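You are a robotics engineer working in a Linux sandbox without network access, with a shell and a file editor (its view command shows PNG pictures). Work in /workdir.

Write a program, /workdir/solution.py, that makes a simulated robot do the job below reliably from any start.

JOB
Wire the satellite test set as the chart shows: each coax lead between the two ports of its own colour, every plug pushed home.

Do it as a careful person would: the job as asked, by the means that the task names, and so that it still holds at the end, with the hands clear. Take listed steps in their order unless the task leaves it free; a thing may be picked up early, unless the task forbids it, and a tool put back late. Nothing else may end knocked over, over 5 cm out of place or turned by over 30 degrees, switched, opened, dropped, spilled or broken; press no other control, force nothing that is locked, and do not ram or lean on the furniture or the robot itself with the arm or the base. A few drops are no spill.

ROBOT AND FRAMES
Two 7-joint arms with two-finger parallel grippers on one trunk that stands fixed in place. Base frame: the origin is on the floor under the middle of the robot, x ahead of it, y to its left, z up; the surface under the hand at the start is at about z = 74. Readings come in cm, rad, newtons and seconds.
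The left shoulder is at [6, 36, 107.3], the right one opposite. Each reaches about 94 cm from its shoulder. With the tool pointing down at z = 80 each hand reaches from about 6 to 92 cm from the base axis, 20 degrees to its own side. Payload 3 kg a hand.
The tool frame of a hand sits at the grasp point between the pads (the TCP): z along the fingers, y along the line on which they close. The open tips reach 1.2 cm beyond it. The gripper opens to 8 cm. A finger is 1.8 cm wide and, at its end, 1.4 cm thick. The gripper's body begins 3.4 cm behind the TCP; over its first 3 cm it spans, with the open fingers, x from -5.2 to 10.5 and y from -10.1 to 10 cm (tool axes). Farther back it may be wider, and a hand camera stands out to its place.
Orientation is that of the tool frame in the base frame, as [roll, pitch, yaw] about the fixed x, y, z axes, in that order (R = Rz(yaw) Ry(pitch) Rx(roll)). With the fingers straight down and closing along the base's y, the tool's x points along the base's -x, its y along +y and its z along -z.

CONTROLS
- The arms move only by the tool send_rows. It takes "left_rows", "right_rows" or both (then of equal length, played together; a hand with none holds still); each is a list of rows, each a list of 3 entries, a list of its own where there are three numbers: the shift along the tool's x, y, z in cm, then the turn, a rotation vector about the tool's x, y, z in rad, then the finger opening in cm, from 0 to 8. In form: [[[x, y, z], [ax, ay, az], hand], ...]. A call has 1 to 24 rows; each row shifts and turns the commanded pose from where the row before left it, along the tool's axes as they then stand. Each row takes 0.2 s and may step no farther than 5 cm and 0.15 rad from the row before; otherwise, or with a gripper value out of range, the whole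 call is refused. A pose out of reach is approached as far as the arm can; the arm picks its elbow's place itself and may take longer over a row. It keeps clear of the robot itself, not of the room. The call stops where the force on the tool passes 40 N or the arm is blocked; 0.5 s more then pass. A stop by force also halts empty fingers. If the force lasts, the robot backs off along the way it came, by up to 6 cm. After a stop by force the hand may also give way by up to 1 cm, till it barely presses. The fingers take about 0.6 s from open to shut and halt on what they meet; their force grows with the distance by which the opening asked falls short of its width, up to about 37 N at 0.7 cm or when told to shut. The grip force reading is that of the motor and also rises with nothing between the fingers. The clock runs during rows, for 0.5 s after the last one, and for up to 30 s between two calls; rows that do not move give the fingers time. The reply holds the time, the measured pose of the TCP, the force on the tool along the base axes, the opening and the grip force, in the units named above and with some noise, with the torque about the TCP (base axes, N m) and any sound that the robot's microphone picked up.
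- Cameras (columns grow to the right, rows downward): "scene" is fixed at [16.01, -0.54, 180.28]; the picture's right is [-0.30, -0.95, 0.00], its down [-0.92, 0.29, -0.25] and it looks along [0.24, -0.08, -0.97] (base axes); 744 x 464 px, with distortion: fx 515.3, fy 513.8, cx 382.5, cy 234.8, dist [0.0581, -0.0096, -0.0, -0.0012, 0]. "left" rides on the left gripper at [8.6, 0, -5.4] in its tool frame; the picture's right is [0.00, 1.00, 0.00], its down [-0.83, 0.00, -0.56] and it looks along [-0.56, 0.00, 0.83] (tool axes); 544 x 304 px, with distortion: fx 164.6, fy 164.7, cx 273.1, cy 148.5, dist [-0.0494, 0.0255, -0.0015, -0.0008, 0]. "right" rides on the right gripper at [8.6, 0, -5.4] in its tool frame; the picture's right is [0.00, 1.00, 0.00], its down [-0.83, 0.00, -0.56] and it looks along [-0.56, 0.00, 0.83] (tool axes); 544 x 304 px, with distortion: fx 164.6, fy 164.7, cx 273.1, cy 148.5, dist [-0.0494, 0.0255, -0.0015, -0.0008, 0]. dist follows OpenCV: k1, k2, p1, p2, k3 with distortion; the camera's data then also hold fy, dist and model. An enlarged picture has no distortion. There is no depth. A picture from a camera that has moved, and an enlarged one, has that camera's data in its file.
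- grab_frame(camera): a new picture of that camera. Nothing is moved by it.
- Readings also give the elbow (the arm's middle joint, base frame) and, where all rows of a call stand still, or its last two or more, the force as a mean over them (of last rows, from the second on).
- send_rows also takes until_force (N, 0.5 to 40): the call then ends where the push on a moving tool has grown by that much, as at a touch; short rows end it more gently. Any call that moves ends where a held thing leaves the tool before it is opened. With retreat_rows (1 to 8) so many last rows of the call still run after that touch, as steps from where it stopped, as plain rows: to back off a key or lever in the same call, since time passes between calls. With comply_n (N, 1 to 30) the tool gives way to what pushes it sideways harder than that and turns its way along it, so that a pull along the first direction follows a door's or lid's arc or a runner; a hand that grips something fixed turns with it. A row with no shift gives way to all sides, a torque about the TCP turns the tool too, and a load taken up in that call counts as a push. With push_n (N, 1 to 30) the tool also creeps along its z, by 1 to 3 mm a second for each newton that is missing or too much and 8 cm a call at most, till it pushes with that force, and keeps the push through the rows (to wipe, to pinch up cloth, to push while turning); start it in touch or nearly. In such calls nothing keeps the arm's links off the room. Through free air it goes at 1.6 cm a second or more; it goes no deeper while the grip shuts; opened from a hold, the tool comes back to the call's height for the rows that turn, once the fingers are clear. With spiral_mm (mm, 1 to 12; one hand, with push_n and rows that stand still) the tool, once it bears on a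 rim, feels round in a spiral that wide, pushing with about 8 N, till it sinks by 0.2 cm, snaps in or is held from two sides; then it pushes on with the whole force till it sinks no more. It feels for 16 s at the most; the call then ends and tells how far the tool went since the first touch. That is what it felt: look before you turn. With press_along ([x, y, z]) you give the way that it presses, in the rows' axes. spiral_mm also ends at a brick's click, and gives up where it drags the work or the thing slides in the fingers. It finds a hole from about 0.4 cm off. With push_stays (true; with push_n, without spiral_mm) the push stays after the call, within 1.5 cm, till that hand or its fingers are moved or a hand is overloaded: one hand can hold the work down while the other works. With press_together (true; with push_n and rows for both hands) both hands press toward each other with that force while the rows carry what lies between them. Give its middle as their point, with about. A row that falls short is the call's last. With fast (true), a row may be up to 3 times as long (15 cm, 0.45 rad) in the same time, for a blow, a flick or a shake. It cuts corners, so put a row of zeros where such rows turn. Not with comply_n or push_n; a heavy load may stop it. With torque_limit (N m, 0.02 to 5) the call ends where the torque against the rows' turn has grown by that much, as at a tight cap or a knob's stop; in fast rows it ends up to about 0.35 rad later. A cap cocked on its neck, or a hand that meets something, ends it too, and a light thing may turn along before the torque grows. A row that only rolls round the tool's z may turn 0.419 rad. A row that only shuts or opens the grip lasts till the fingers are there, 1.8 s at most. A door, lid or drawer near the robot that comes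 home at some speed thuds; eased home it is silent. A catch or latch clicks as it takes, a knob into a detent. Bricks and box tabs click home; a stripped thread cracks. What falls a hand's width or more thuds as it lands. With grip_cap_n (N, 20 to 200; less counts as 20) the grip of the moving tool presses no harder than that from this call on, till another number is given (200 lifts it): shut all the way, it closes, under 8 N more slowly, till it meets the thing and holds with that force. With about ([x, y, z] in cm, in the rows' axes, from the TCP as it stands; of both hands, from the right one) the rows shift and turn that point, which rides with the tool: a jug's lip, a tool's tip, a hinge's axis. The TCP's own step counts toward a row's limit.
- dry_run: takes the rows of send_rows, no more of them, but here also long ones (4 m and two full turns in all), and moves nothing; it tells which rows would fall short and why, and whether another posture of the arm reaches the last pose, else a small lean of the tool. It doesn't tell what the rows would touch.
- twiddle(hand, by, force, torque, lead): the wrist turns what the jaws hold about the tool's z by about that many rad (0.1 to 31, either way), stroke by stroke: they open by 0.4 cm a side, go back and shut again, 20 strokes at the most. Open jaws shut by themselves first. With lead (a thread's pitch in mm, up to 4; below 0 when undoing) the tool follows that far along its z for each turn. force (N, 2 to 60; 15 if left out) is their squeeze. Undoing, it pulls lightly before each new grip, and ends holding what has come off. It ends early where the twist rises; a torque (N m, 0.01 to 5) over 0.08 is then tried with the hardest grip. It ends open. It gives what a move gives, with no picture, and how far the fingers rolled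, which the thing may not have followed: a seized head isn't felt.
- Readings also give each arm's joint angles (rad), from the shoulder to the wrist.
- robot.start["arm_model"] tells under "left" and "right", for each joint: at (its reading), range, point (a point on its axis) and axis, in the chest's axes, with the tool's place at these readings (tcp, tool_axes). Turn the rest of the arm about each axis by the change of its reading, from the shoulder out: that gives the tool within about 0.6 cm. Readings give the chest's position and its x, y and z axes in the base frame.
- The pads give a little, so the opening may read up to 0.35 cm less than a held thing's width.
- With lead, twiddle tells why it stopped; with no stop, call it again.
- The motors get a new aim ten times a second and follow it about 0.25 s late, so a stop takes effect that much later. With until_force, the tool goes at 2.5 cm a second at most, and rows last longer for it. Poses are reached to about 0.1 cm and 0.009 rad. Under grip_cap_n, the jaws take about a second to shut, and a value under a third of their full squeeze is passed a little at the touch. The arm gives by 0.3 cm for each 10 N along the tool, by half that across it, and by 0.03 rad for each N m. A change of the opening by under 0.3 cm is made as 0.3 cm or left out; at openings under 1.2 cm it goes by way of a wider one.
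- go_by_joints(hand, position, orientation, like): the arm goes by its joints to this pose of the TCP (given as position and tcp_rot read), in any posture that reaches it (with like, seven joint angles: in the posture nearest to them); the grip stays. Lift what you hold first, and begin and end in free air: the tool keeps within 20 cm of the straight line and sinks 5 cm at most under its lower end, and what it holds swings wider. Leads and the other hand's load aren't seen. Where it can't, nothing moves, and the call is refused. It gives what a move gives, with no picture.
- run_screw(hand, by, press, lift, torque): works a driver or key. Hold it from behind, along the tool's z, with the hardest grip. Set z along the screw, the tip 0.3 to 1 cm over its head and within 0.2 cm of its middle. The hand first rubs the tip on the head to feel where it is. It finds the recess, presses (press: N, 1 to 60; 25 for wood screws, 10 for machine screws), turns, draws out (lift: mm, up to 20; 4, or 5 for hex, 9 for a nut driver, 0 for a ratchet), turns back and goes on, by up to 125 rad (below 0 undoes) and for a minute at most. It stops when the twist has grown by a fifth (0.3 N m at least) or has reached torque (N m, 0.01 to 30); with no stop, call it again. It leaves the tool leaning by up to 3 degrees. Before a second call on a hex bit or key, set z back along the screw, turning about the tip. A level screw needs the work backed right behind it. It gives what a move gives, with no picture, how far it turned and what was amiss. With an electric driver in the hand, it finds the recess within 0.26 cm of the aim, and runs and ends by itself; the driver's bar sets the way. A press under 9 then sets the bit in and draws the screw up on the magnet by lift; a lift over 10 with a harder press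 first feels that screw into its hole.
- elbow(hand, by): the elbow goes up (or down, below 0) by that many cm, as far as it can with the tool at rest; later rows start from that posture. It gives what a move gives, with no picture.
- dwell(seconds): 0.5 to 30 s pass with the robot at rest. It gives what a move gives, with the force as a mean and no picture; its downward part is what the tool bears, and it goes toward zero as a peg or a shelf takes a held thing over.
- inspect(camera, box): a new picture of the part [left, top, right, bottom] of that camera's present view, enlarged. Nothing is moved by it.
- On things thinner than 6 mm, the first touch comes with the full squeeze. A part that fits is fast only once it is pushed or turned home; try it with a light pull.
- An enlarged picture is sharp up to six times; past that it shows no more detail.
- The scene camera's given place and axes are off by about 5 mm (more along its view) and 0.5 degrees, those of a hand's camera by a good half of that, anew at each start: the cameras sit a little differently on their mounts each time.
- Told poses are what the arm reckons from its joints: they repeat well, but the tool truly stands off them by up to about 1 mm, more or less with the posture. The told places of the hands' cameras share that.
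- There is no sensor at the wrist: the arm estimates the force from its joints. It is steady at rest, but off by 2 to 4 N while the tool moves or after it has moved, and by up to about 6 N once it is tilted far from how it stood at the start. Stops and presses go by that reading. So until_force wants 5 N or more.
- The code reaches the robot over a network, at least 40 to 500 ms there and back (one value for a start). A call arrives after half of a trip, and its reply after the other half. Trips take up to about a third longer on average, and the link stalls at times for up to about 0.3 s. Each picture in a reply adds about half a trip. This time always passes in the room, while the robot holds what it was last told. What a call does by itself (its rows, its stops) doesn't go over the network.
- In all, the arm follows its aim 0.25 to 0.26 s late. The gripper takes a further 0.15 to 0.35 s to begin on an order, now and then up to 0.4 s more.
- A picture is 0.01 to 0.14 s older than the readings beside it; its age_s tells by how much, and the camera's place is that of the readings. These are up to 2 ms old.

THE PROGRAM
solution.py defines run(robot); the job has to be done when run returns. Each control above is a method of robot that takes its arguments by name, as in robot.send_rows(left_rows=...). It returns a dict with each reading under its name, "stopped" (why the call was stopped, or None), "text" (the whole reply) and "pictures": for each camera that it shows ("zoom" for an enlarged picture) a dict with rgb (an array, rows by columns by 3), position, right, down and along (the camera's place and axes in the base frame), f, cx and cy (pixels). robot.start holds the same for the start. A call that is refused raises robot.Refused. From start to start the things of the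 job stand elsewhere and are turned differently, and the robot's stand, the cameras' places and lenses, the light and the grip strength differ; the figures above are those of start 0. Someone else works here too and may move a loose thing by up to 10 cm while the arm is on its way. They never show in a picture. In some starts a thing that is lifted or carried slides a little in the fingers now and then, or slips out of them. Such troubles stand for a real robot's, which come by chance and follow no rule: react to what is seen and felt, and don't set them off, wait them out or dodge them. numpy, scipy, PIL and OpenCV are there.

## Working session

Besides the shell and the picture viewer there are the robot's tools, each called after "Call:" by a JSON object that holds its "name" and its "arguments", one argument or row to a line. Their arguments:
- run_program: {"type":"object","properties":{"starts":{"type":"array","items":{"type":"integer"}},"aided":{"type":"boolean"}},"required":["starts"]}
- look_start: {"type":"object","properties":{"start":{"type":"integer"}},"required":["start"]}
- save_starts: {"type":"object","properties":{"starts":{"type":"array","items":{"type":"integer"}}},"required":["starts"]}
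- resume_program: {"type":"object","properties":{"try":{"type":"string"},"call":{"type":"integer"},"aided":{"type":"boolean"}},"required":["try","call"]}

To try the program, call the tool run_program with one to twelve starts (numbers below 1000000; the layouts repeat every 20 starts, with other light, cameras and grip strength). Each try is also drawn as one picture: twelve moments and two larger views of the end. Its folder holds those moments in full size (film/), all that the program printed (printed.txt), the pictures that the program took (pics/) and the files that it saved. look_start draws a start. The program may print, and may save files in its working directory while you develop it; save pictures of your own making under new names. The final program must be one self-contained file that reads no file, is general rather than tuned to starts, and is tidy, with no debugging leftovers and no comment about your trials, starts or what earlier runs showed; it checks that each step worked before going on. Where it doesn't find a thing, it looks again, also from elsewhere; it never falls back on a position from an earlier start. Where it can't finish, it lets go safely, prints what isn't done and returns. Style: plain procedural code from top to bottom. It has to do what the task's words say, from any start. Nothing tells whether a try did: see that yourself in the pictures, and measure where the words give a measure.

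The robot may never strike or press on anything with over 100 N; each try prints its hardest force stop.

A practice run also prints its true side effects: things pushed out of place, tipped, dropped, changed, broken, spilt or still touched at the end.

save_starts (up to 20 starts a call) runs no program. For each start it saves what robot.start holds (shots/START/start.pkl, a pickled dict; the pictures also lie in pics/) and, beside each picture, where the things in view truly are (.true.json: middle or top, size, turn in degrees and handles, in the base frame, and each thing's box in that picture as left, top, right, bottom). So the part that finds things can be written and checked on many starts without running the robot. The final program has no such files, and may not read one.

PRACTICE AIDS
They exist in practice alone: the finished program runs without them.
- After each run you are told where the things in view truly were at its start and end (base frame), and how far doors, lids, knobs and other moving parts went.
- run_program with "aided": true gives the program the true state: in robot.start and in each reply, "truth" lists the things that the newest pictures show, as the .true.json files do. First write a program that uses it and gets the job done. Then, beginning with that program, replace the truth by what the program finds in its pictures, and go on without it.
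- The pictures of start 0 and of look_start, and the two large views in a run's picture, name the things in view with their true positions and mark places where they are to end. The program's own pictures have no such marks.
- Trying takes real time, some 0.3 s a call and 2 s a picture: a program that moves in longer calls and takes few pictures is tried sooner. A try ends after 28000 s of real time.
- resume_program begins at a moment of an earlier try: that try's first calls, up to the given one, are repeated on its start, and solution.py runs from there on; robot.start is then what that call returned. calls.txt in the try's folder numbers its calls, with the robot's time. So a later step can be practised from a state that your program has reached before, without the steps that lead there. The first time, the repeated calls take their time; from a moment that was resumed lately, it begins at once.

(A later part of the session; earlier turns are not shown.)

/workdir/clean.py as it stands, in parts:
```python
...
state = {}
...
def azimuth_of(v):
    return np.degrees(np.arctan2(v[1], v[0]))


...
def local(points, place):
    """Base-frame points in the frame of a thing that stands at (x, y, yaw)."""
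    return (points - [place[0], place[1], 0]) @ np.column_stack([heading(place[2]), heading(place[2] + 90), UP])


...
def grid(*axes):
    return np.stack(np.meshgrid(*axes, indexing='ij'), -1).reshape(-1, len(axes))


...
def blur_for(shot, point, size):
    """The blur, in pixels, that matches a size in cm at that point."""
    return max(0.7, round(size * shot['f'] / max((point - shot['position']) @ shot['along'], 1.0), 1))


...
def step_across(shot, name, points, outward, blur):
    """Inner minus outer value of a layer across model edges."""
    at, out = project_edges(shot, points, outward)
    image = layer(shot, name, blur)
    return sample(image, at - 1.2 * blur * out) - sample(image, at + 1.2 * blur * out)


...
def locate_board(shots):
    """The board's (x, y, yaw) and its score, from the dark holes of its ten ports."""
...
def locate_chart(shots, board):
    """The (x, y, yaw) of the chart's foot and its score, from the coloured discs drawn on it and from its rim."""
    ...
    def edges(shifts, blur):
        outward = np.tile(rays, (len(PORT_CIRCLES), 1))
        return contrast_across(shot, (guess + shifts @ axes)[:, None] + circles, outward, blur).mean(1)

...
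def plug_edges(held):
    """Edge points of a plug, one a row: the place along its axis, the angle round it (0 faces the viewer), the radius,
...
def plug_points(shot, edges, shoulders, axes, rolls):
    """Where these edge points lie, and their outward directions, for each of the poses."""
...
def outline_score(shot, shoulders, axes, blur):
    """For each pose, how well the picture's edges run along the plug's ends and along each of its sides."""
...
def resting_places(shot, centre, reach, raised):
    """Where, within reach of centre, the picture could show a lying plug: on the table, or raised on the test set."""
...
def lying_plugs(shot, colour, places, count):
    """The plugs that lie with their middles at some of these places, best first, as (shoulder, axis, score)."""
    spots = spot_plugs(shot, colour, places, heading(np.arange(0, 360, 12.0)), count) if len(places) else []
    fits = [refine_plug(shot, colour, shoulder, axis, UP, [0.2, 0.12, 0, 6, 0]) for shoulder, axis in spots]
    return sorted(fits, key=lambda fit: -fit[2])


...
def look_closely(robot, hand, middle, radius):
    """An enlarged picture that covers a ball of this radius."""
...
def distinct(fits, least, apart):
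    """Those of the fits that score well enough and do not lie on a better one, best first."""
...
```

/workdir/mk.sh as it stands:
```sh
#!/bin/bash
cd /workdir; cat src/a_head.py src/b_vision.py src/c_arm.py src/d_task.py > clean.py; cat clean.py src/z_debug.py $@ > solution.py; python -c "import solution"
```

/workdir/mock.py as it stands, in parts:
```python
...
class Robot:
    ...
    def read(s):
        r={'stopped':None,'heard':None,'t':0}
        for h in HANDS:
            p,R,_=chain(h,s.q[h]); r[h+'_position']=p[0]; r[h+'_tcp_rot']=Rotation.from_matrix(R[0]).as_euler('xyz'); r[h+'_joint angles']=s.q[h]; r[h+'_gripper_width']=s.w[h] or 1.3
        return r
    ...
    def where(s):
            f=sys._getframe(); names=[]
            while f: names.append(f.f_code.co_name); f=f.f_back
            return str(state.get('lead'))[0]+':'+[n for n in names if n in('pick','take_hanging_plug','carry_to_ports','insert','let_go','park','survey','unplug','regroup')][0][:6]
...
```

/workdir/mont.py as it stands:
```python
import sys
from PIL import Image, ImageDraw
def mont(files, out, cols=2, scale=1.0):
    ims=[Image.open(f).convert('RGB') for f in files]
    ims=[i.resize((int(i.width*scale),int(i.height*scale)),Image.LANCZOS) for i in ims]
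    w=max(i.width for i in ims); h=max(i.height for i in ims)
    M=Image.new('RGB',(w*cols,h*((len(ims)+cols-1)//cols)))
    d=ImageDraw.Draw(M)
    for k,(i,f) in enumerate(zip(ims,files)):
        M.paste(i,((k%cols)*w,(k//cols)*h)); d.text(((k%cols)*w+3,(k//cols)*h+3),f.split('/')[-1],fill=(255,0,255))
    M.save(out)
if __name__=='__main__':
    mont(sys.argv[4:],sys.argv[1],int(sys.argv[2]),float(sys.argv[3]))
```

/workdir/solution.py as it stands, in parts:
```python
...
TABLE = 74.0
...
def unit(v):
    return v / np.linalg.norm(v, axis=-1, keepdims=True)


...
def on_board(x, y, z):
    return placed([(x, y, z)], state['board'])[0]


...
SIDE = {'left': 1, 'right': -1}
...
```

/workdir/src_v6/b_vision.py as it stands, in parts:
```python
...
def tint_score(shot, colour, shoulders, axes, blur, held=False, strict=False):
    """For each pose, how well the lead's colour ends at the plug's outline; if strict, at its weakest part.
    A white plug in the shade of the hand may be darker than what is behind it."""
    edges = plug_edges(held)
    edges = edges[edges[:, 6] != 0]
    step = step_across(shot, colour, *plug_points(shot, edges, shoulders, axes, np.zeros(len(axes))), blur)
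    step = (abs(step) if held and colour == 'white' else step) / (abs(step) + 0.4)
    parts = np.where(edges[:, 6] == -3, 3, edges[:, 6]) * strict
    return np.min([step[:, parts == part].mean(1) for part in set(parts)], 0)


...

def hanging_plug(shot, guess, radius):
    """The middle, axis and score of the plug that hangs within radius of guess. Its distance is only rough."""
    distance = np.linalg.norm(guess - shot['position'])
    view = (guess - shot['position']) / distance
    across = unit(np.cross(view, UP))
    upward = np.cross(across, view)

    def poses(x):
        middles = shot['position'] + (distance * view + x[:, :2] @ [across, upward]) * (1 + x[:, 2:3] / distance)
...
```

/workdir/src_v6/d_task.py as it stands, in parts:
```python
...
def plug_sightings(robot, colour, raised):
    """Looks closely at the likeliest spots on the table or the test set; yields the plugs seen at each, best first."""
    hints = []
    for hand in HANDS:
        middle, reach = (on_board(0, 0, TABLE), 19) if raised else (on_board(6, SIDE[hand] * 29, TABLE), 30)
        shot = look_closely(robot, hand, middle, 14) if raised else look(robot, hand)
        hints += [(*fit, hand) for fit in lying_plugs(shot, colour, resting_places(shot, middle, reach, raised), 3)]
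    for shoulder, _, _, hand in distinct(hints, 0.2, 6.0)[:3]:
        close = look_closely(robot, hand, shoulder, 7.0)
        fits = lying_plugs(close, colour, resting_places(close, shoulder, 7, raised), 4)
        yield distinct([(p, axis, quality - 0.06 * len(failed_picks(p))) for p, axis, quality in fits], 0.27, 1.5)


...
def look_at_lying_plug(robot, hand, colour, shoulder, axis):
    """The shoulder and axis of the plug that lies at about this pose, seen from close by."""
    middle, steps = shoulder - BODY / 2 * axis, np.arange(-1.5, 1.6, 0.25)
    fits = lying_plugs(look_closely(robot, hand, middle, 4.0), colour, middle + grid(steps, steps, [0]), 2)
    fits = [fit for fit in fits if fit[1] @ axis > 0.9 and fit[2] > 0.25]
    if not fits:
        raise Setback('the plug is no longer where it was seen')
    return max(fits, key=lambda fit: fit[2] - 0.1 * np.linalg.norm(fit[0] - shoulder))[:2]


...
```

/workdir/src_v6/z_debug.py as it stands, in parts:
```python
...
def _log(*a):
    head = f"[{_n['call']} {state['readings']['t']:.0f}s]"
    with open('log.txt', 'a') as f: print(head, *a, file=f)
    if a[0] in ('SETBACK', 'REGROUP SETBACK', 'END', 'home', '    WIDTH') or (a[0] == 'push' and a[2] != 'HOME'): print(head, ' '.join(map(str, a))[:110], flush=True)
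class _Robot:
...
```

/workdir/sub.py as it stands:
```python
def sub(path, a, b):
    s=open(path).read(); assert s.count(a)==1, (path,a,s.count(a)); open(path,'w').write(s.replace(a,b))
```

View /tmp/m113.png

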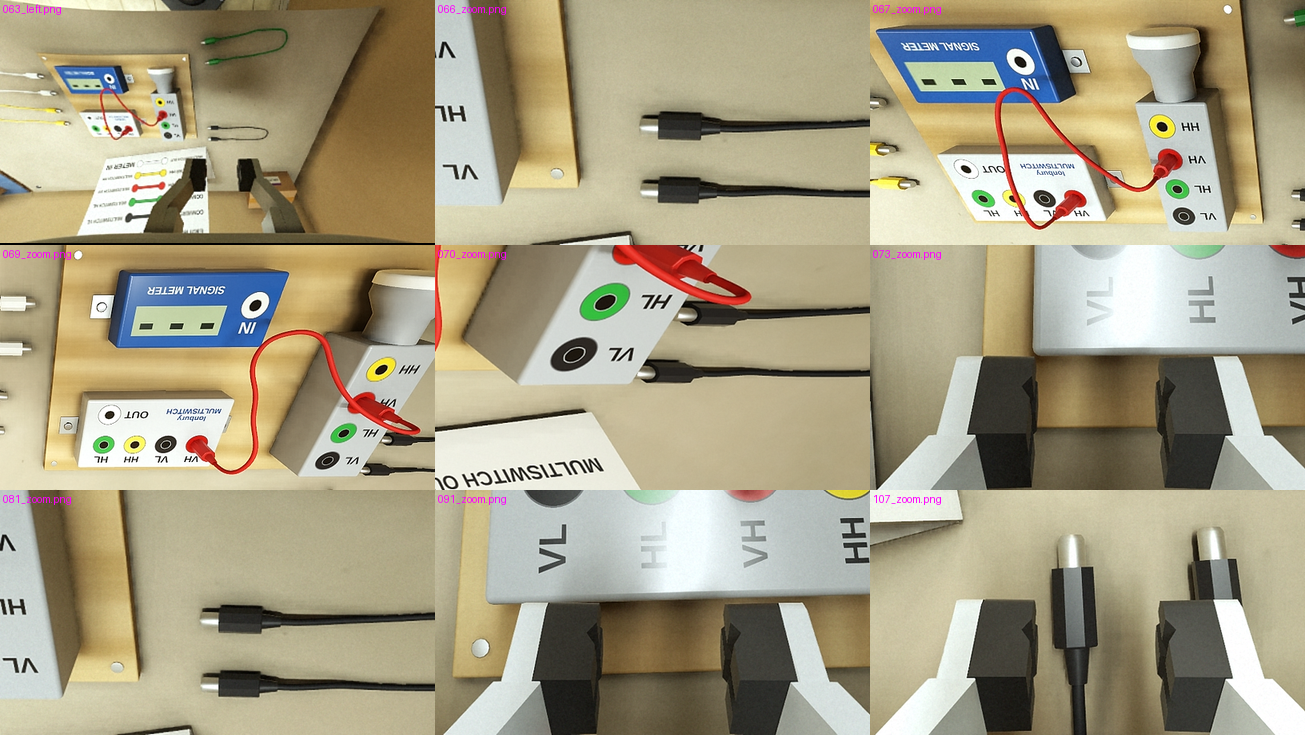

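```bash
cd /workdir; cat > t50.py <<'E'
import os; os.environ['OMP_NUM_THREADS']='1'
import json,glob,sys,re,numpy as np,cv2
from PIL import Image
import clean as S
from clean import *
def load(f):
    j=json.load(open(f[:-4]+'.json')); s={k:(np.array(v) if isinstance(v,list) else v) for k,v in j.items()}
    s['rgb']=np.array(Image.open(f).convert('RGB')); return s
def parts(shot,colour,s,a):
    blur=blur_for(shot,s,0.05); edges=plug_edges(False); edges=edges[edges[:,6]!=0]
    step=step_across(shot,colour,*plug_points(shot,edges,s[None],a[None],np.zeros(1)),blur); step=step/(abs(step)+0.4)
    P=np.where(edges[:,6]==-3,3,edges[:,6])
    return np.array([step[0,P==p].mean() for p in (-2,-1,1,2,3)]), outline_score(shot,s[None],a[None],blur)[0]
if __name__=='__main__':
    np.set_printoptions(precision=2,suppress=True,linewidth=200)
    for f,c,z in (('032_start113/pics/066',(63,14.5),74.69),('032_start113/pics/081',(63,14.5),74.69),('032_start113/pics/070',(59,6),80.89),('032_start113/pics/107',(63,14.5),74.69),
                ('035_start45/pics/095',(68,28.5),74.69),('035_start45/pics/106',(68,28.5),74.69),('035_start45/pics/114',(68,28.5),74.69)):
        shot=load('runs/'+f+'_zoom.png'); st=np.arange(-5,5,.25)
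        for s,a,q in lying_plugs(shot,'black',grid(c[0]+st,c[1]+st,[z]),3):
            p,o=parts(shot,'black',s,a); print(f[4:],s,round(azimuth_of(a)),round(q,2),p,round(o,2))
E
python t50.py; python mont.py /tmp/m45.png 3 0.8 runs/035_start45/pics/{095,106,114}_zoom.png
```

```text
start113/pics/066 [65.48 14.28 74.69] -95 0.34 [0.14 0.47 0.57 0.74 0.62] 0.72
start113/pics/066 [60.73 14.43 74.69] -95 0.3 [0.11 0.54 0.48 0.74 0.6 ] 0.69
start113/pics/066 [65.77 15.34 74.69] -87 0.17 [ 0.69 -0.01  0.39  0.61  0.04] 0.39
start113/pics/081 [65.48 14.24 74.69] -96 0.3 [0.09 0.44 0.49 0.72 0.63] 0.67
start113/pics/081 [60.72 14.4  74.69] -91 0.26 [0.74 0.73 0.04 0.18 0.57] 0.56
start113/pics/081 [65.81 15.31 74.69] -87 0.17 [ 0.68 -0.    0.37  0.61  0.01] 0.38
start113/pics/070 [60.73  5.37 80.89] -90 0.42 [0.65 0.54 0.64 0.65 0.35] 0.34
start113/pics/070 [56.68  5.27 80.89] -92 0.41 [0.62 0.52 0.48 0.59 0.37] 0.31
start113/pics/070 [55.93  7.92 80.89] -99 0.14 [ 0.38 -0.04  0.46  0.57  0.26] 0.23
start113/pics/107 [65.74 13.99 74.69] -92 0.66 [0.78 0.74 0.72 0.75 0.65] 0.7
start113/pics/107 [65.74 13.99 74.69] -92 0.66 [0.78 0.74 0.72 0.75 0.65] 0.7
start113/pics/107 [65.7  18.89 74.69] 84 0.12 [ 0.22  0.41  0.08  0.6  -0.03] 0.17
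start45/pics/095 [66.11 28.1  74.69] -103 0.44 [0.37 0.55 0.65 0.71 0.67] 0.68
start45/pics/095 [70.82 27.24 74.69] -103 0.41 [0.31 0.51 0.64 0.72 0.66] 0.72
start45/pics/095 [66.34 29.17 74.69] -101 0.18 [0.64 0.45 0.35 0.67 0.02] 0.3
start45/pics/106 [70.84 27.26 74.69] -103 0.43 [0.34 0.55 0.65 0.73 0.64] 0.7
start45/pics/106 [66.13 28.12 74.69] -103 0.42 [0.33 0.55 0.65 0.72 0.68] 0.73
start45/pics/106 [66.37 29.19 74.69] -100 0.2 [0.63 0.46 0.36 0.69 0.04] 0.32
start45/pics/114 [63.93 25.02 74.69] 112 0.06 [ 0.03  0.02  0.04  0.55 -0.02] 0.14
start45/pics/114 [62.42 28.05 74.69] 112 0.06 [ 0.02  0.01  0.05  0.53 -0.02] 0.14
start45/pics/114 [63.18 26.53 74.69] 112 0.06 [ 0.02  0.01  0.04  0.53 -0.02] 0.14
```

View /tmp/m45.png

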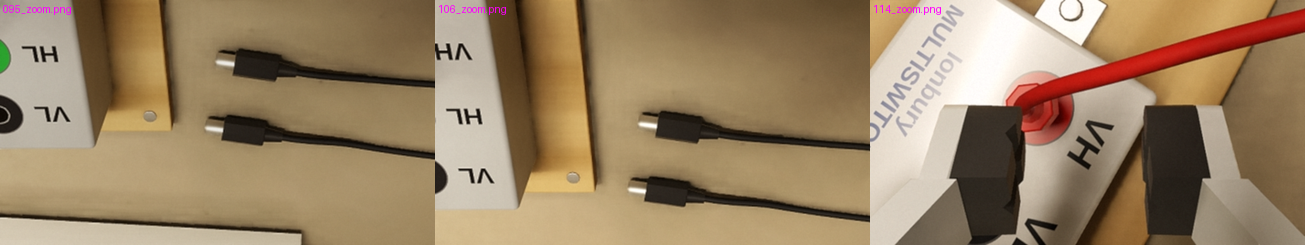

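```bash
cd /workdir; cat > t51.py <<'E'
from t50 import *
import pickle
from multiprocessing import Pool
def job(d):
    n=int(d.split('start')[1])%20
    T={}
    for f in glob.glob(f'shots/{n}/pics/*.true.json'):
        for t in json.load(open(f))['things']:
            if t['name'].endswith('plug'): T[tuple(t['centre'])]=t['name'].split()[0]
    fs=sorted(glob.glob(d+'/pics/*.png'))
    wide=[f for f in fs if f.endswith(('left.png','right.png')) and not f.split('/')[-1].startswith('000')][:2]
    shots=[load(f) for f in wide]
    state.update(home={}); state['board'],_=locate_board(shots); state['chart']=locate_chart(shots,state['board'])[0]
    out=[]; last=False
    for f in fs:
        if not f.endswith('zoom.png'): last=True; continue
        shot=load(f)
        if not(last and shot['position'][2]>107 and shot['along'][2]<-0.5): last=False; continue
        if shot['f']<480: continue
        ray=shot['along']+(272-shot['cx'])/shot['f']*shot['right']+(152-shot['cy'])/shot['f']*shot['down']
        for raised,z in ((False,74.7),(True,79.5)):
            c=shot['position']+ray*(z-shot['position'][2])/ray[2]
            onb=(abs(local(c,state['board'])[:2])<(14,19)).all()
            if raised and not onb: continue
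            pl=resting_places(shot,c,7,raised)
            for colour in ('black','white','red','green','yellow'):
                if raised and colour not in('black','white'): continue
                for s,a,q in distinct(lying_plugs(shot,colour,pl,3),0.05,1.5):
                    p,o=parts(shot,colour,s,a); m=s-1.235*a
                    near=min(T,key=lambda t:np.linalg.norm(m-t))
                    lab=T[near] if np.linalg.norm(m-near)<1.2 else None
                    out.append(dict(f=f,colour=colour,s=s,a=a,q=q,p=p,o=o,lab=lab,raised=raised))
    return out
if __name__=='__main__':
    ds=sorted(glob.glob('runs/03[12]_*'))+['runs/035_start48','runs/035_start43','runs/035_start41','runs/035_start47','runs/030_start48']
    with Pool(2) as P: R=sum(P.map(job,ds,1),[])
    pickle.dump(R,open('lying.pkl','wb')); print(len(R))
E
time python t51.py
```

```text
2294
real	9m36.146s
user	14m45.550s
sys	3m31.706s
```

```bash
cd /workdir; cat > t52.py <<'E'
import pickle,numpy as np
import matplotlib; matplotlib.use('Agg'); import matplotlib.pyplot as plt
R=pickle.load(open('lying.pkl','rb'))
for r in R:
    w=r['p'].min(); whole=r['p']@np.array([8,8,8,8,10])/42
    r['sharp']=4*r['q']-whole-2*w; r['whole']=whole; r['w']=w
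    p=r['p']; r['w2']=min(p[1],p[2],(p[0]+p[3])/2,p[4])
fig,ax=plt.subplots(2,3,figsize=(15,9))
for j,cs in enumerate((['black'],['white'],['red','green','yellow'])):
    for i,key in enumerate(('q','w2')):
        for r in R:
            if r['colour'] in cs:
                c='g' if r['lab']==r['colour'] else 'b' if r['lab'] else 'm' if r['raised'] else 'r'
                ax[i,j].plot(r[key],r['o'],c+'.',ms=5)
        ax[i,j].set_title(f'{cs} {key} vs outline'); ax[i,j].grid()
plt.tight_layout(); plt.savefig('/tmp/p.png',dpi=80)
E
python t52.py
```

```text
Traceback (most recent call last):
  File "/workdir/t52.py", line 2, in <module>
    import matplotlib; matplotlib.use('Agg'); import matplotlib.pyplot as plt
    ^^^^^^^^^^^^^^^^^
ModuleNotFoundError: No module named 'matplotlib'
```

View /tmp/p.png

```text
The path /tmp/p.png does not exist. Please provide a valid path.
```

```bash
cd /workdir; cat > t52.py <<'E'
import pickle,numpy as np,cv2
R=pickle.load(open('lying.pkl','rb'))
for r in R:
    w=r['p'].min(); whole=r['p']@np.array([8,8,8,8,10])/42
    r['sharp']=4*r['q']-whole-2*w; r['whole']=whole; r['w']=w
    p=r['p']; r['w2']=min(p[1],p[2],(p[0]+p[3])/2,p[4])
    r['q2']=(r['sharp']+whole+2*r['w2'])/4
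if __name__=='__main__':
    S=400; im=np.full((2*S,3*S,3),255,np.uint8)
    for j,cs in enumerate((['black'],['white'],['red','green','yellow'])):
        for i,key in enumerate(('q','q2')):
            for t in np.arange(0,.91,.1):
                v=int(t/.9*(S-1)); cv2.line(im,(j*S+v,i*S),(j*S+v,i*S+S),(225,)*3 if t else (0,0,0)); cv2.line(im,(j*S,i*S+S-1-v),(j*S+S,i*S+S-1-v),(225,)*3 if t else (0,0,0))
            for r in R:
                if r['colour'] in cs:
                    c=(0,160,0) if r['lab']==r['colour'] else (255,0,0) if r['lab'] else (255,0,255) if r['raised'] else (0,0,255)
                    cv2.circle(im,(j*S+int(r[key]/.9*S),i*S+S-int(max(r['o'],0)/.9*S)),2,c,-1)
            cv2.putText(im,f'{cs[0]} x={key} y=outline',(j*S+8,i*S+16),0,.5,(0,0,0))
    cv2.imwrite('/tmp/p.png',im)
E
python t52.py
```

```text
(no output)
```

View /tmp/p.png

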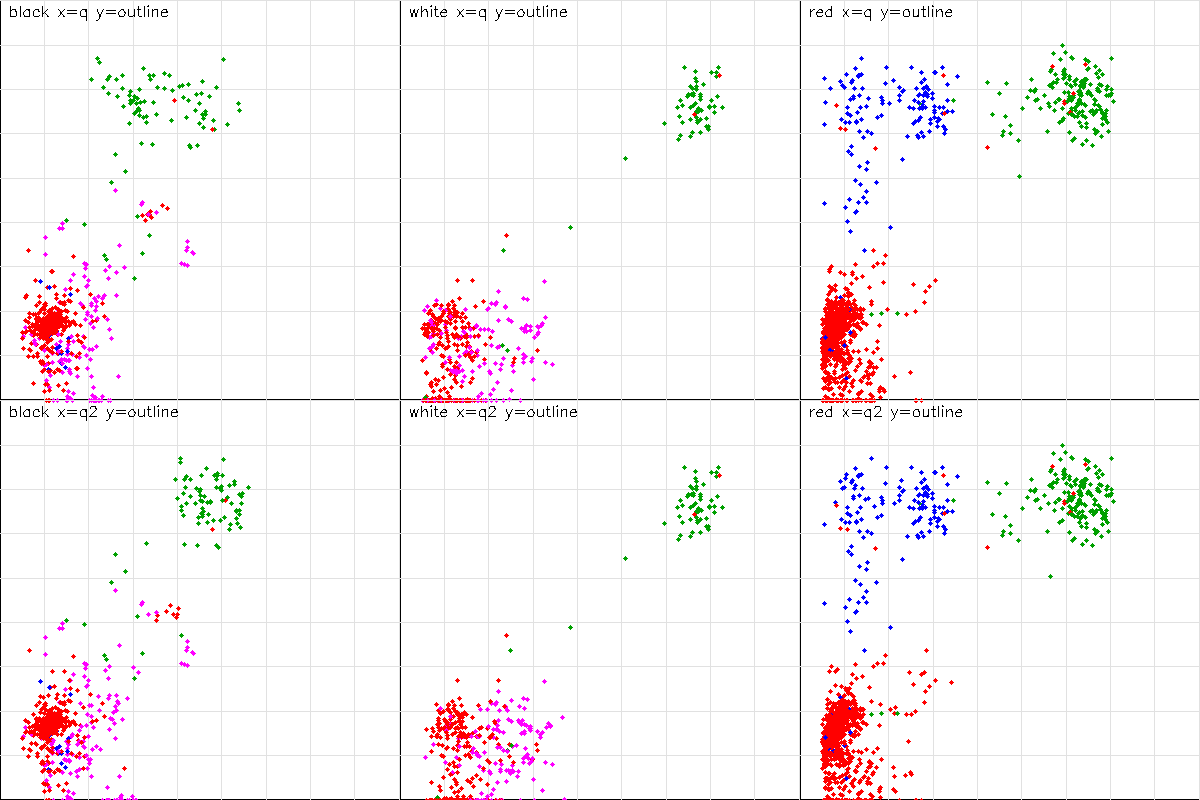

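```bash
cd /workdir; cat > t53.py <<'E'
from t52 import *
import collections
np.set_printoptions(precision=2,suppress=True,linewidth=200)
G=collections.defaultdict(list)
for r in R:
    if r['lab'] and r['o']>0.5: G[r['colour'],r['lab']].append([r['q'],r['q2'],r['whole'],r['w'],r['w2'],r['sharp'],*r['p']])
for k,v in sorted(G.items()):
    v=np.array(v); print(k,len(v),'min',v.min(0),'\n            max',v.max(0))
print([ (r['f'][5:],r['colour'],round(r['q2'],2),round(r['o'],2),r['s'].round(1).tolist()) for r in R if r['colour']=='black' and not r['lab'] and .38<r['o']<.5 and r['q2']>.3][:5])
E
python t53.py
```

```text
('black', 'black') 77 min [ 0.2   0.26  0.46 -0.07  0.04  0.33 -0.07  0.33  0.04  0.07  0.46] 
            max [0.54 0.56 0.66 0.57 0.58 0.55 0.74 0.73 0.69 0.76 0.7 ]
('green', 'black') 27 min [ 0.09  0.09  0.05 -0.06 -0.06  0.31  0.16 -0.    0.02 -0.04 -0.06] 
            max [0.18 0.18 0.13 0.05 0.05 0.5  0.32 0.11 0.26 0.12 0.07]
('green', 'green') 62 min [0.49 0.56 0.7  0.43 0.57 0.27 0.43 0.65 0.71 0.71 0.69] 
            max [0.7  0.7  0.8  0.79 0.79 0.55 0.82 0.83 0.82 0.82 0.79]
('green', 'white') 59 min [0.23 0.23 0.17 0.1  0.1  0.5  0.19 0.1  0.12 0.21 0.12] 
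            max [0.35 0.35 0.31 0.26 0.26 0.65 0.36 0.33 0.35 0.4  0.27]
('green', 'yellow') 16 min [ 0.16  0.16  0.12 -0.01 -0.01  0.53  0.01  0.01 -0.01  0.24  0.03] 
            max [0.27 0.27 0.26 0.14 0.14 0.62 0.28 0.3  0.22 0.49 0.32]
('red', 'black') 1 min [ 0.05  0.05  0.02 -0.09 -0.09  0.37  0.18  0.05 -0.09 -0.03  0.01] 
            max [ 0.05  0.05  0.02 -0.09 -0.09  0.37  0.18  0.05 -0.09 -0.03  0.01]
('red', 'red') 65 min [0.45 0.45 0.63 0.4  0.4  0.26 0.67 0.55 0.4  0.72 0.43] 
            max [0.67 0.67 0.74 0.71 0.71 0.6  0.77 0.71 0.75 0.78 0.76]
('red', 'yellow') 18 min [ 0.06  0.08 -0.02 -0.18 -0.11  0.46 -0.01 -0.11  0.   -0.18 -0.05] 
            max [0.15 0.17 0.13 0.01 0.05 0.6  0.09 0.09 0.27 0.37 0.13]
('white', 'white') 59 min [0.51 0.51 0.63 0.45 0.45 0.5  0.64 0.45 0.69 0.7  0.54] 
            max [0.73 0.73 0.78 0.76 0.76 0.65 0.85 0.83 0.81 0.88 0.79]
('yellow', 'yellow') 53 min [0.27 0.27 0.5  0.   0.   0.47 0.56 0.26 0.51 0.59 0.  ] 
            max [0.7  0.7  0.77 0.74 0.74 0.62 0.79 0.78 0.74 0.79 0.76]
[('031_start108/pics/069_zoom.png', 'black', np.float64(0.38), np.float64(0.44), [69.7, 26.8, 74.7]), ('031_start108/pics/069_zoom.png', 'black', np.float64(0.32), np.float64(0.44), [60.3, 19.3, 80.9]), ('031_start108/pics/088_zoom.png', 'black', np.float64(0.4), np.float64(0.43), [69.7, 26.8, 74.7]), ('031_start108/pics/088_zoom.png', 'black', np.float64(0.32), np.float64(0.45), [60.3, 19.3, 80.9]), ('035_start48/pics/099_zoom.png', 'black', np.float64(0.4), np.float64(0.42), [70.4, 27.2, 74.7])]
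```

```bash
cd /workdir; python - <<'E'
from sub import sub
sub('src/b_vision.py', """    parts = np.where(edges[:, 6] == -3, 3, edges[:, 6]) * strict
""", """    parts = np.where(abs(edges[:, 6]) == 1, edges[:, 6], abs(edges[:, 6])) * strict
""")
E
./mk.sh; cp final_v1.py solution.py
cat > t54.py <<'E'
from t50 import *
import pickle
from multiprocessing import Pool
def new(shot,colour,s,a):
    blur=blur_for(shot,s,0.05)
    whole,weak=[tint_score(shot,colour,s[None],a[None],blur,strict=k)[0] for k in (False,True)]
    return whole,weak,outline_score(shot,s[None],a[None],blur)[0]
def job(d):
    n=int(d.split('start')[1])%20
    T={}
    for f in glob.glob(f'shots/{n}/pics/*.true.json'):
        for t in json.load(open(f))['things']:
            if t['name'].endswith('plug'): T[tuple(t['centre'])]=t['name'].split()[0]
    fs=sorted(glob.glob(d+'/pics/*.png'))
    wide=[f for f in fs if f.endswith(('left.png','right.png')) and not f.split('/')[-1].startswith('000')]
    shots=[load(f) for f in wide[:2]]
    state.update(home={}); state['board'],_=locate_board(shots); state['chart']=locate_chart(shots,state['board'])[0]
    out=[]
    def add(kind,f,shot,colour,fits):
        for s,a,q in fits:
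            m=s-1.235*a; near=min(T,key=lambda t:np.linalg.norm(m-t))
            out.append(dict(kind=kind,f=f,colour=colour,s=s,q=q,n=new(shot,colour,s,a),lab=T[near] if np.linalg.norm(m-near)<(2 if kind=='wide' else 1.2) else None))
    for f in wide[2:4]:
        shot=load(f); hand='left' if 'left' in f else 'right'
        pl=resting_places(shot,on_board(6,SIDE[hand]*29,TABLE),30,False)
        for colour in ('black','white','green','yellow'): add('wide',f,shot,colour,lying_plugs(shot,colour,pl,3))
    for f in fs:
        if not f.endswith('zoom.png'): continue
        shot=load(f); ray=shot['along']+(272-shot['cx'])/shot['f']*shot['right']+(152-shot['cy'])/shot['f']*shot['down']; ray=unit(ray)
        c=shot['position']+ray*(74.7-shot['position'][2])/ray[2]
        if not(ray[2]<-0.8 and shot['position'][2]<96 and abs(local(c,state['board'])[1])>19.5): continue
        near=min(T,key=lambda t:np.linalg.norm(c-t)); st=np.arange(-1.5,1.6,.25)
        for colour in {T[near],'green'}: add('close',f,shot,colour,lying_plugs(shot,colour,c+grid(st,st,[0]),2)[:1])
    return out
if __name__=='__main__':
    ds=sorted(glob.glob('runs/03[12]_*'))+['runs/035_start48']
    with Pool(2) as P: R=sum(P.map(job,ds,1),[])
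    pickle.dump(R,open('lying2.pkl','wb')); print(len(R))
E
time python t54.py
cat > t55.py <<'E'
import pickle,numpy as np,collections
from t52 import R as R1
np.set_printoptions(precision=2,suppress=True,linewidth=200)
R=pickle.load(open('lying2.pkl','rb'))+[dict(r,kind='zoom',q=r['q2'],n=(r['whole'],r['w2'],r['o'])) for r in R1]
G=collections.defaultdict(list)
for r in R:
    w,k,o=r['n']; G[r['kind'],r['colour'],'true' if r['lab']==r['colour'] else 'other' if r['lab'] else 'none'].append([r['q'],(w+k)/2*min(1,max(o,0)/.55)])
for k,v in sorted(G.items()):
    v=np.array(v); pc=[0,10,25,50] if k[2]=='true' else [50,90,98,100]
    print(k,len(v),'q',np.percentile(v[:,0],pc),'new',np.percentile(v[:,1],pc))
E
python t55.py
```

```text
697
('close', 'black', 'none') 2 q [0.58 0.61 0.61 0.61] new [0.65 0.68 0.68 0.69]
('close', 'black', 'true') 18 q [0.39 0.57 0.6  0.61] new [0.45 0.64 0.65 0.67]
('close', 'green', 'none') 38 q [0.07 0.11 0.15 0.19] new [0.01 0.04 0.09 0.13]
('close', 'green', 'other') 48 q [0.19 0.35 0.37 0.38] new [0.11 0.28 0.31 0.32]
('close', 'green', 'true') 21 q [0.66 0.67 0.68 0.68] new [0.74 0.77 0.78 0.78]
('close', 'red', 'none') 1 q [0.68 0.68 0.68 0.68] new [0.75 0.75 0.75 0.75]
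('close', 'red', 'true') 22 q [0.58 0.66 0.66 0.67] new [0.67 0.72 0.73 0.74]
('close', 'white', 'true') 21 q [0.41 0.53 0.63 0.68] new [0.45 0.59 0.68 0.73]
('close', 'yellow', 'true') 22 q [0.57 0.58 0.65 0.7 ] new [0.62 0.65 0.73 0.75]
('wide', 'black', 'none') 68 q [0.14 0.19 0.2  0.22] new [0.01 0.04 0.06 0.07]
('wide', 'black', 'true') 58 q [0.32 0.44 0.47 0.51] new [0.01 0.28 0.33 0.39]
('wide', 'green', 'none') 26 q [0.09 0.22 0.24 0.26] new [0.   0.04 0.06 0.08]
('wide', 'green', 'other') 37 q [0.25 0.29 0.3  0.3 ] new [0.12 0.15 0.17 0.17]
('wide', 'green', 'true') 63 q [0.23 0.33 0.53 0.54] new [0.21 0.32 0.44 0.52]
('wide', 'white', 'none') 78 q [0.25 0.34 0.44 0.46] new [0.07 0.17 0.28 0.31]
('wide', 'white', 'other') 1 q [0.16 0.16 0.16 0.16] new [0. 0. 0. 0.]
('wide', 'white', 'true') 47 q [0.28 0.48 0.57 0.61] new [0.12 0.33 0.43 0.47]
('wide', 'yellow', 'none') 53 q [0.14 0.25 0.28 0.28] new [0.07 0.2  0.22 0.24]
('wide', 'yellow', 'other') 10 q [0.1  0.14 0.15 0.15] new [0.02 0.05 0.1  0.11]
('wide', 'yellow', 'true') 63 q [0.24 0.28 0.31 0.4 ] new [0.   0.   0.05 0.22]
('zoom', 'black', 'none') 489 q [0.12 0.26 0.4  0.51] new [0.03 0.09 0.29 0.54]
('zoom', 'black', 'other') 14 q [0.13 0.15 0.16 0.16] new [0.03 0.05 0.07 0.08]
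('zoom', 'black', 'true') 87 q [0.15 0.31 0.41 0.46] new [0.11 0.25 0.43 0.47]
('zoom', 'green', 'none') 190 q [0.11 0.18 0.29 0.64] new [0.02 0.06 0.2  0.75]
('zoom', 'green', 'other') 115 q [0.25 0.31 0.33 0.35] new [0.15 0.23 0.26 0.27]
('zoom', 'green', 'true') 65 q [0.16 0.62 0.64 0.66] new [0.09 0.73 0.74 0.76]
('zoom', 'red', 'none') 363 q [0.08 0.15 0.28 0.61] new [0.01 0.04 0.13 0.7 ]
('zoom', 'red', 'other') 34 q [0.12 0.15 0.16 0.17] new [0.02 0.04 0.06 0.06]
('zoom', 'red', 'true') 65 q [0.45 0.56 0.58 0.61] new [0.52 0.6  0.66 0.69]
('zoom', 'white', 'none') 419 q [0.15 0.28 0.33 0.72] new [0.03 0.08 0.12 0.76]
('zoom', 'white', 'true') 64 q [0.09 0.6  0.65 0.67] new [0.   0.64 0.68 0.71]
('zoom', 'yellow', 'none') 336 q [0.08 0.12 0.21 0.42] new [0.01 0.04 0.06 0.44]
('zoom', 'yellow', 'true') 53 q [0.27 0.46 0.53 0.61] new [0.25 0.46 0.53 0.63]
real	3m52.589s
user	4m41.036s
sys	1m31.231s
```

```bash
cd /workdir; sed -i 's|(w+k)/2\*min(1,max(o,0)/.55)|(2*w+k)/3*min(1,max(o,0)/.55)|' t55.py; python t55.py | grep -v wide | cut -c1-34,62-; python - <<'E'
from sub import sub
sub('/workdir/src/b_vision.py', '''def hanging_plug(shot, guess, radius):''', '''def certain_plugs(shot, colour, places, count):
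    """Like lying_plugs, for an enlarged picture: to score well, a plug has to show both its colour and its whole outline."""
    fits, blur = [], blur_for(shot, places.mean(0), 0.05) if len(places) else None
    for shoulder, axis, _ in lying_plugs(shot, colour, places, count):
        whole, weakest = [tint_score(shot, colour, shoulder[None], axis[None], blur, strict=strict)[0] for strict in (False, True)]
        outline = outline_score(shot, shoulder[None], axis[None], blur)[0]
        fits.append((shoulder, axis, (2 * whole + weakest) / 3 * np.clip(outline / 0.55, 0, 1)))
    return fits


def hanging_plug(shot, guess, radius):''') if False else None
sub('/workdir/src/b_vision.py', '''def hanging_plug(shot, guess, radius):''', '''def plugs_seen_closely(shot, colour, places, count):
    """The lying plugs in an enlarged picture; to score well, each has to show both its colour and its outline."""
    fits = []
    for shoulder, axis, _ in lying_plugs(shot, colour, places, count):
        seen = shoulder[None], axis[None], blur_for(shot, shoulder, 0.05)
        tint = (2 * tint_score(shot, colour, *seen) + tint_score(shot, colour, *seen, strict=True)) / 3
        fits.append((shoulder, axis, tint[0] * np.clip(outline_score(shot, *seen)[0] / 0.55, 0, 1)))
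    return fits


def hanging_plug(shot, guess, radius):''')
sub('/workdir/src/d_task.py', "        fits = lying_plugs(close, colour, resting_places(close, shoulder, 7, raised), 4)\n", "        fits = plugs_seen_closely(close, colour, resting_places(close, shoulder, 7, raised), 4)\n")
sub('/workdir/src/d_task.py', "    fits = lying_plugs(look_closely(robot, hand, middle, 4.0), colour, middle + grid(steps, steps, [0]), 2)\n", "    fits = plugs_seen_closely(look_closely(robot, hand, middle, 4.0), colour, middle + grid(steps, steps, [0]), 2)\n")
E
cat /tmp/z_inj.py | head -70
```

```text
('close', 'black', 'none') 2 q [0.6 0.68 0.69 0.69]
('close', 'black', 'true') 18 q [049 0.65 0.66 0.68]
('close', 'green', 'none') 38 q [002 0.06 0.11 0.14]
('close', 'green', 'other') 48 q [.12 0.3  0.32 0.33]
('close', 'green', 'true') 21 q [075 0.78 0.79 0.79]
('close', 'red', 'none') 1 q [0.680.76 0.76 0.76]
('close', 'red', 'true') 22 q [0.5 0.73 0.75 0.75]
('close', 'white', 'true') 21 q [053 0.62 0.71 0.74]
('close', 'yellow', 'true') 22 q [.64 0.67 0.74 0.77]
('zoom', 'black', 'none') 489 q [004 0.11 0.32 0.55]
('zoom', 'black', 'other') 14 q [003 0.05 0.09 0.09]
('zoom', 'black', 'true') 87 q [0.6 0.29 0.45 0.49]
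('zoom', 'green', 'none') 190 q [003 0.08 0.22 0.75]
('zoom', 'green', 'other') 115 q [.17 0.25 0.27 0.28]
('zoom', 'green', 'true') 65 q [0.2 0.73 0.75 0.77]
('zoom', 'red', 'none') 363 q [0.0 0.06 0.15 0.71]
('zoom', 'red', 'other') 34 q [0.1 0.06 0.07 0.08]
('zoom', 'red', 'true') 65 q [0.450.62 0.68 0.7 ]
('zoom', 'white', 'none') 419 q [004 0.09 0.13 0.77]
('zoom', 'white', 'true') 64 q [0.  0.66 0.7  0.72]
('zoom', 'yellow', 'none') 336 q [.02 0.06 0.07 0.49]
('zoom', 'yellow', 'true') 53 q [033 0.49 0.56 0.64]

# fault injection
_modes = {50.41: 'rehang', 56.8: 'rehang', 55.63: 'rehang', 51.47: 'rehang', 45.0: 'rehang', 39.95: 'unplug', 38.05: 'unplug', 57.16: 'drop', 45.37: 'drop', 50.34: 'lay', 51.39: 'lay', 44.09: 'dropcarry'}
_inj = {'n': 0}
def _mode(r, robot):
    x = robot.start['left_position'][0]; _inj['mode'] = _modes[min(_modes, key=lambda k: abs(k - x))]; _log('END', 'mode', _inj['mode'])
_wrap('calibrate', _mode)
def _only(r, shots, board):
    for c in list(r):
        if c not in ('yellow', 'red'): del r[c]
    r['red'] = r.pop('red')
_wrap('pair_ports', _only)
_wrap('pick', lambda r, robot, c: _inj.update(picker=[h for h in HANDS if state['grip'][h]][0]))
def _once(k):
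    k = (k, state['lead']); new = k not in _inj; _inj[k] = 1; return new
_ctp = carry_to_ports
def carry_to_ports(robot, *a):
    _ctp(robot, *a)
    if _inj['mode'] == 'rehang' and _once('r'): raise BadGrip(_inj['picker'])
    if _inj['mode'] == 'dropcarry' and _once('r'):
        move(robot, _inj['picker'], width=3); check_grips()
_ins = insert
def insert(robot, hand, colour, port):
    if _inj['mode'] == 'unplug' and hand == 'left' and _once('u'):
        measure_port(robot, hand, port, *plan_insertion(hand, port, state['grip'][hand], joints(hand))[:2]); raise BadGrip(hand)
    return _ins(robot, hand, colour, port)
_lth = lift_to_hang
def lift_to_hang(robot, holder, *a):
    if _inj['mode'] == 'drop' and _once('d'):
        move(robot, holder, pose(holder)[0] + 22 * UP); move(robot, holder, width=3); check_grips()
    _lth(robot, holder, *a)
_fhp = find_hanging_plug
def find_hanging_plug(*a):
    r = _fhp(*a)
    if _inj['mode'] == 'lay' and (_once('a') or _once('b')): raise Setback('injected')
    return r
```

```bash
cd /workdir; python - <<'E'
from sub import sub
sub('/workdir/src/d_task.py', "fit[1] @ axis > 0.9 and fit[2] > 0.25]", "fit[1] @ axis > 0.9 and fit[2] > 0.34]")
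s=open('/tmp/z_inj.py').read()
s=s.replace("{50.41: 'rehang', 56.8: 'rehang', 55.63: 'rehang', 51.47: 'rehang', 45.0: 'rehang', 39.95: 'unplug', 38.05: 'unplug', 57.16: 'drop'","{50.41: 'drop', 56.8: 'lay', 55.63: 'drop', 51.47: 'drop', 45.0: 'lay', 39.95: 'drop', 38.05: 'lay', 57.16: 'drop'")
s=s.replace("if c not in ('yellow', 'red'): del r[c]\n    r['red'] = r.pop('red')","if c not in ('black', 'white'): del r[c]")
open('/tmp/z_inj3.py','w').write(s)
E
./mk.sh /tmp/z_inj3.py; python - <<'E'
s=open('/workdir/solution.py').read()
s=s.replace("if a[0] in ('SETBACK', 'REGROUP SETBACK', 'END', 'home', '    WIDTH') or (a[0] == 'push' and a[2] != 'HOME'): print","if a[0] in ('SETBACK', 'REGROUP SETBACK', 'END', 'found'): print")
open('/workdir/solution.py','w').write(s)
E
```

```text
(no output)
```

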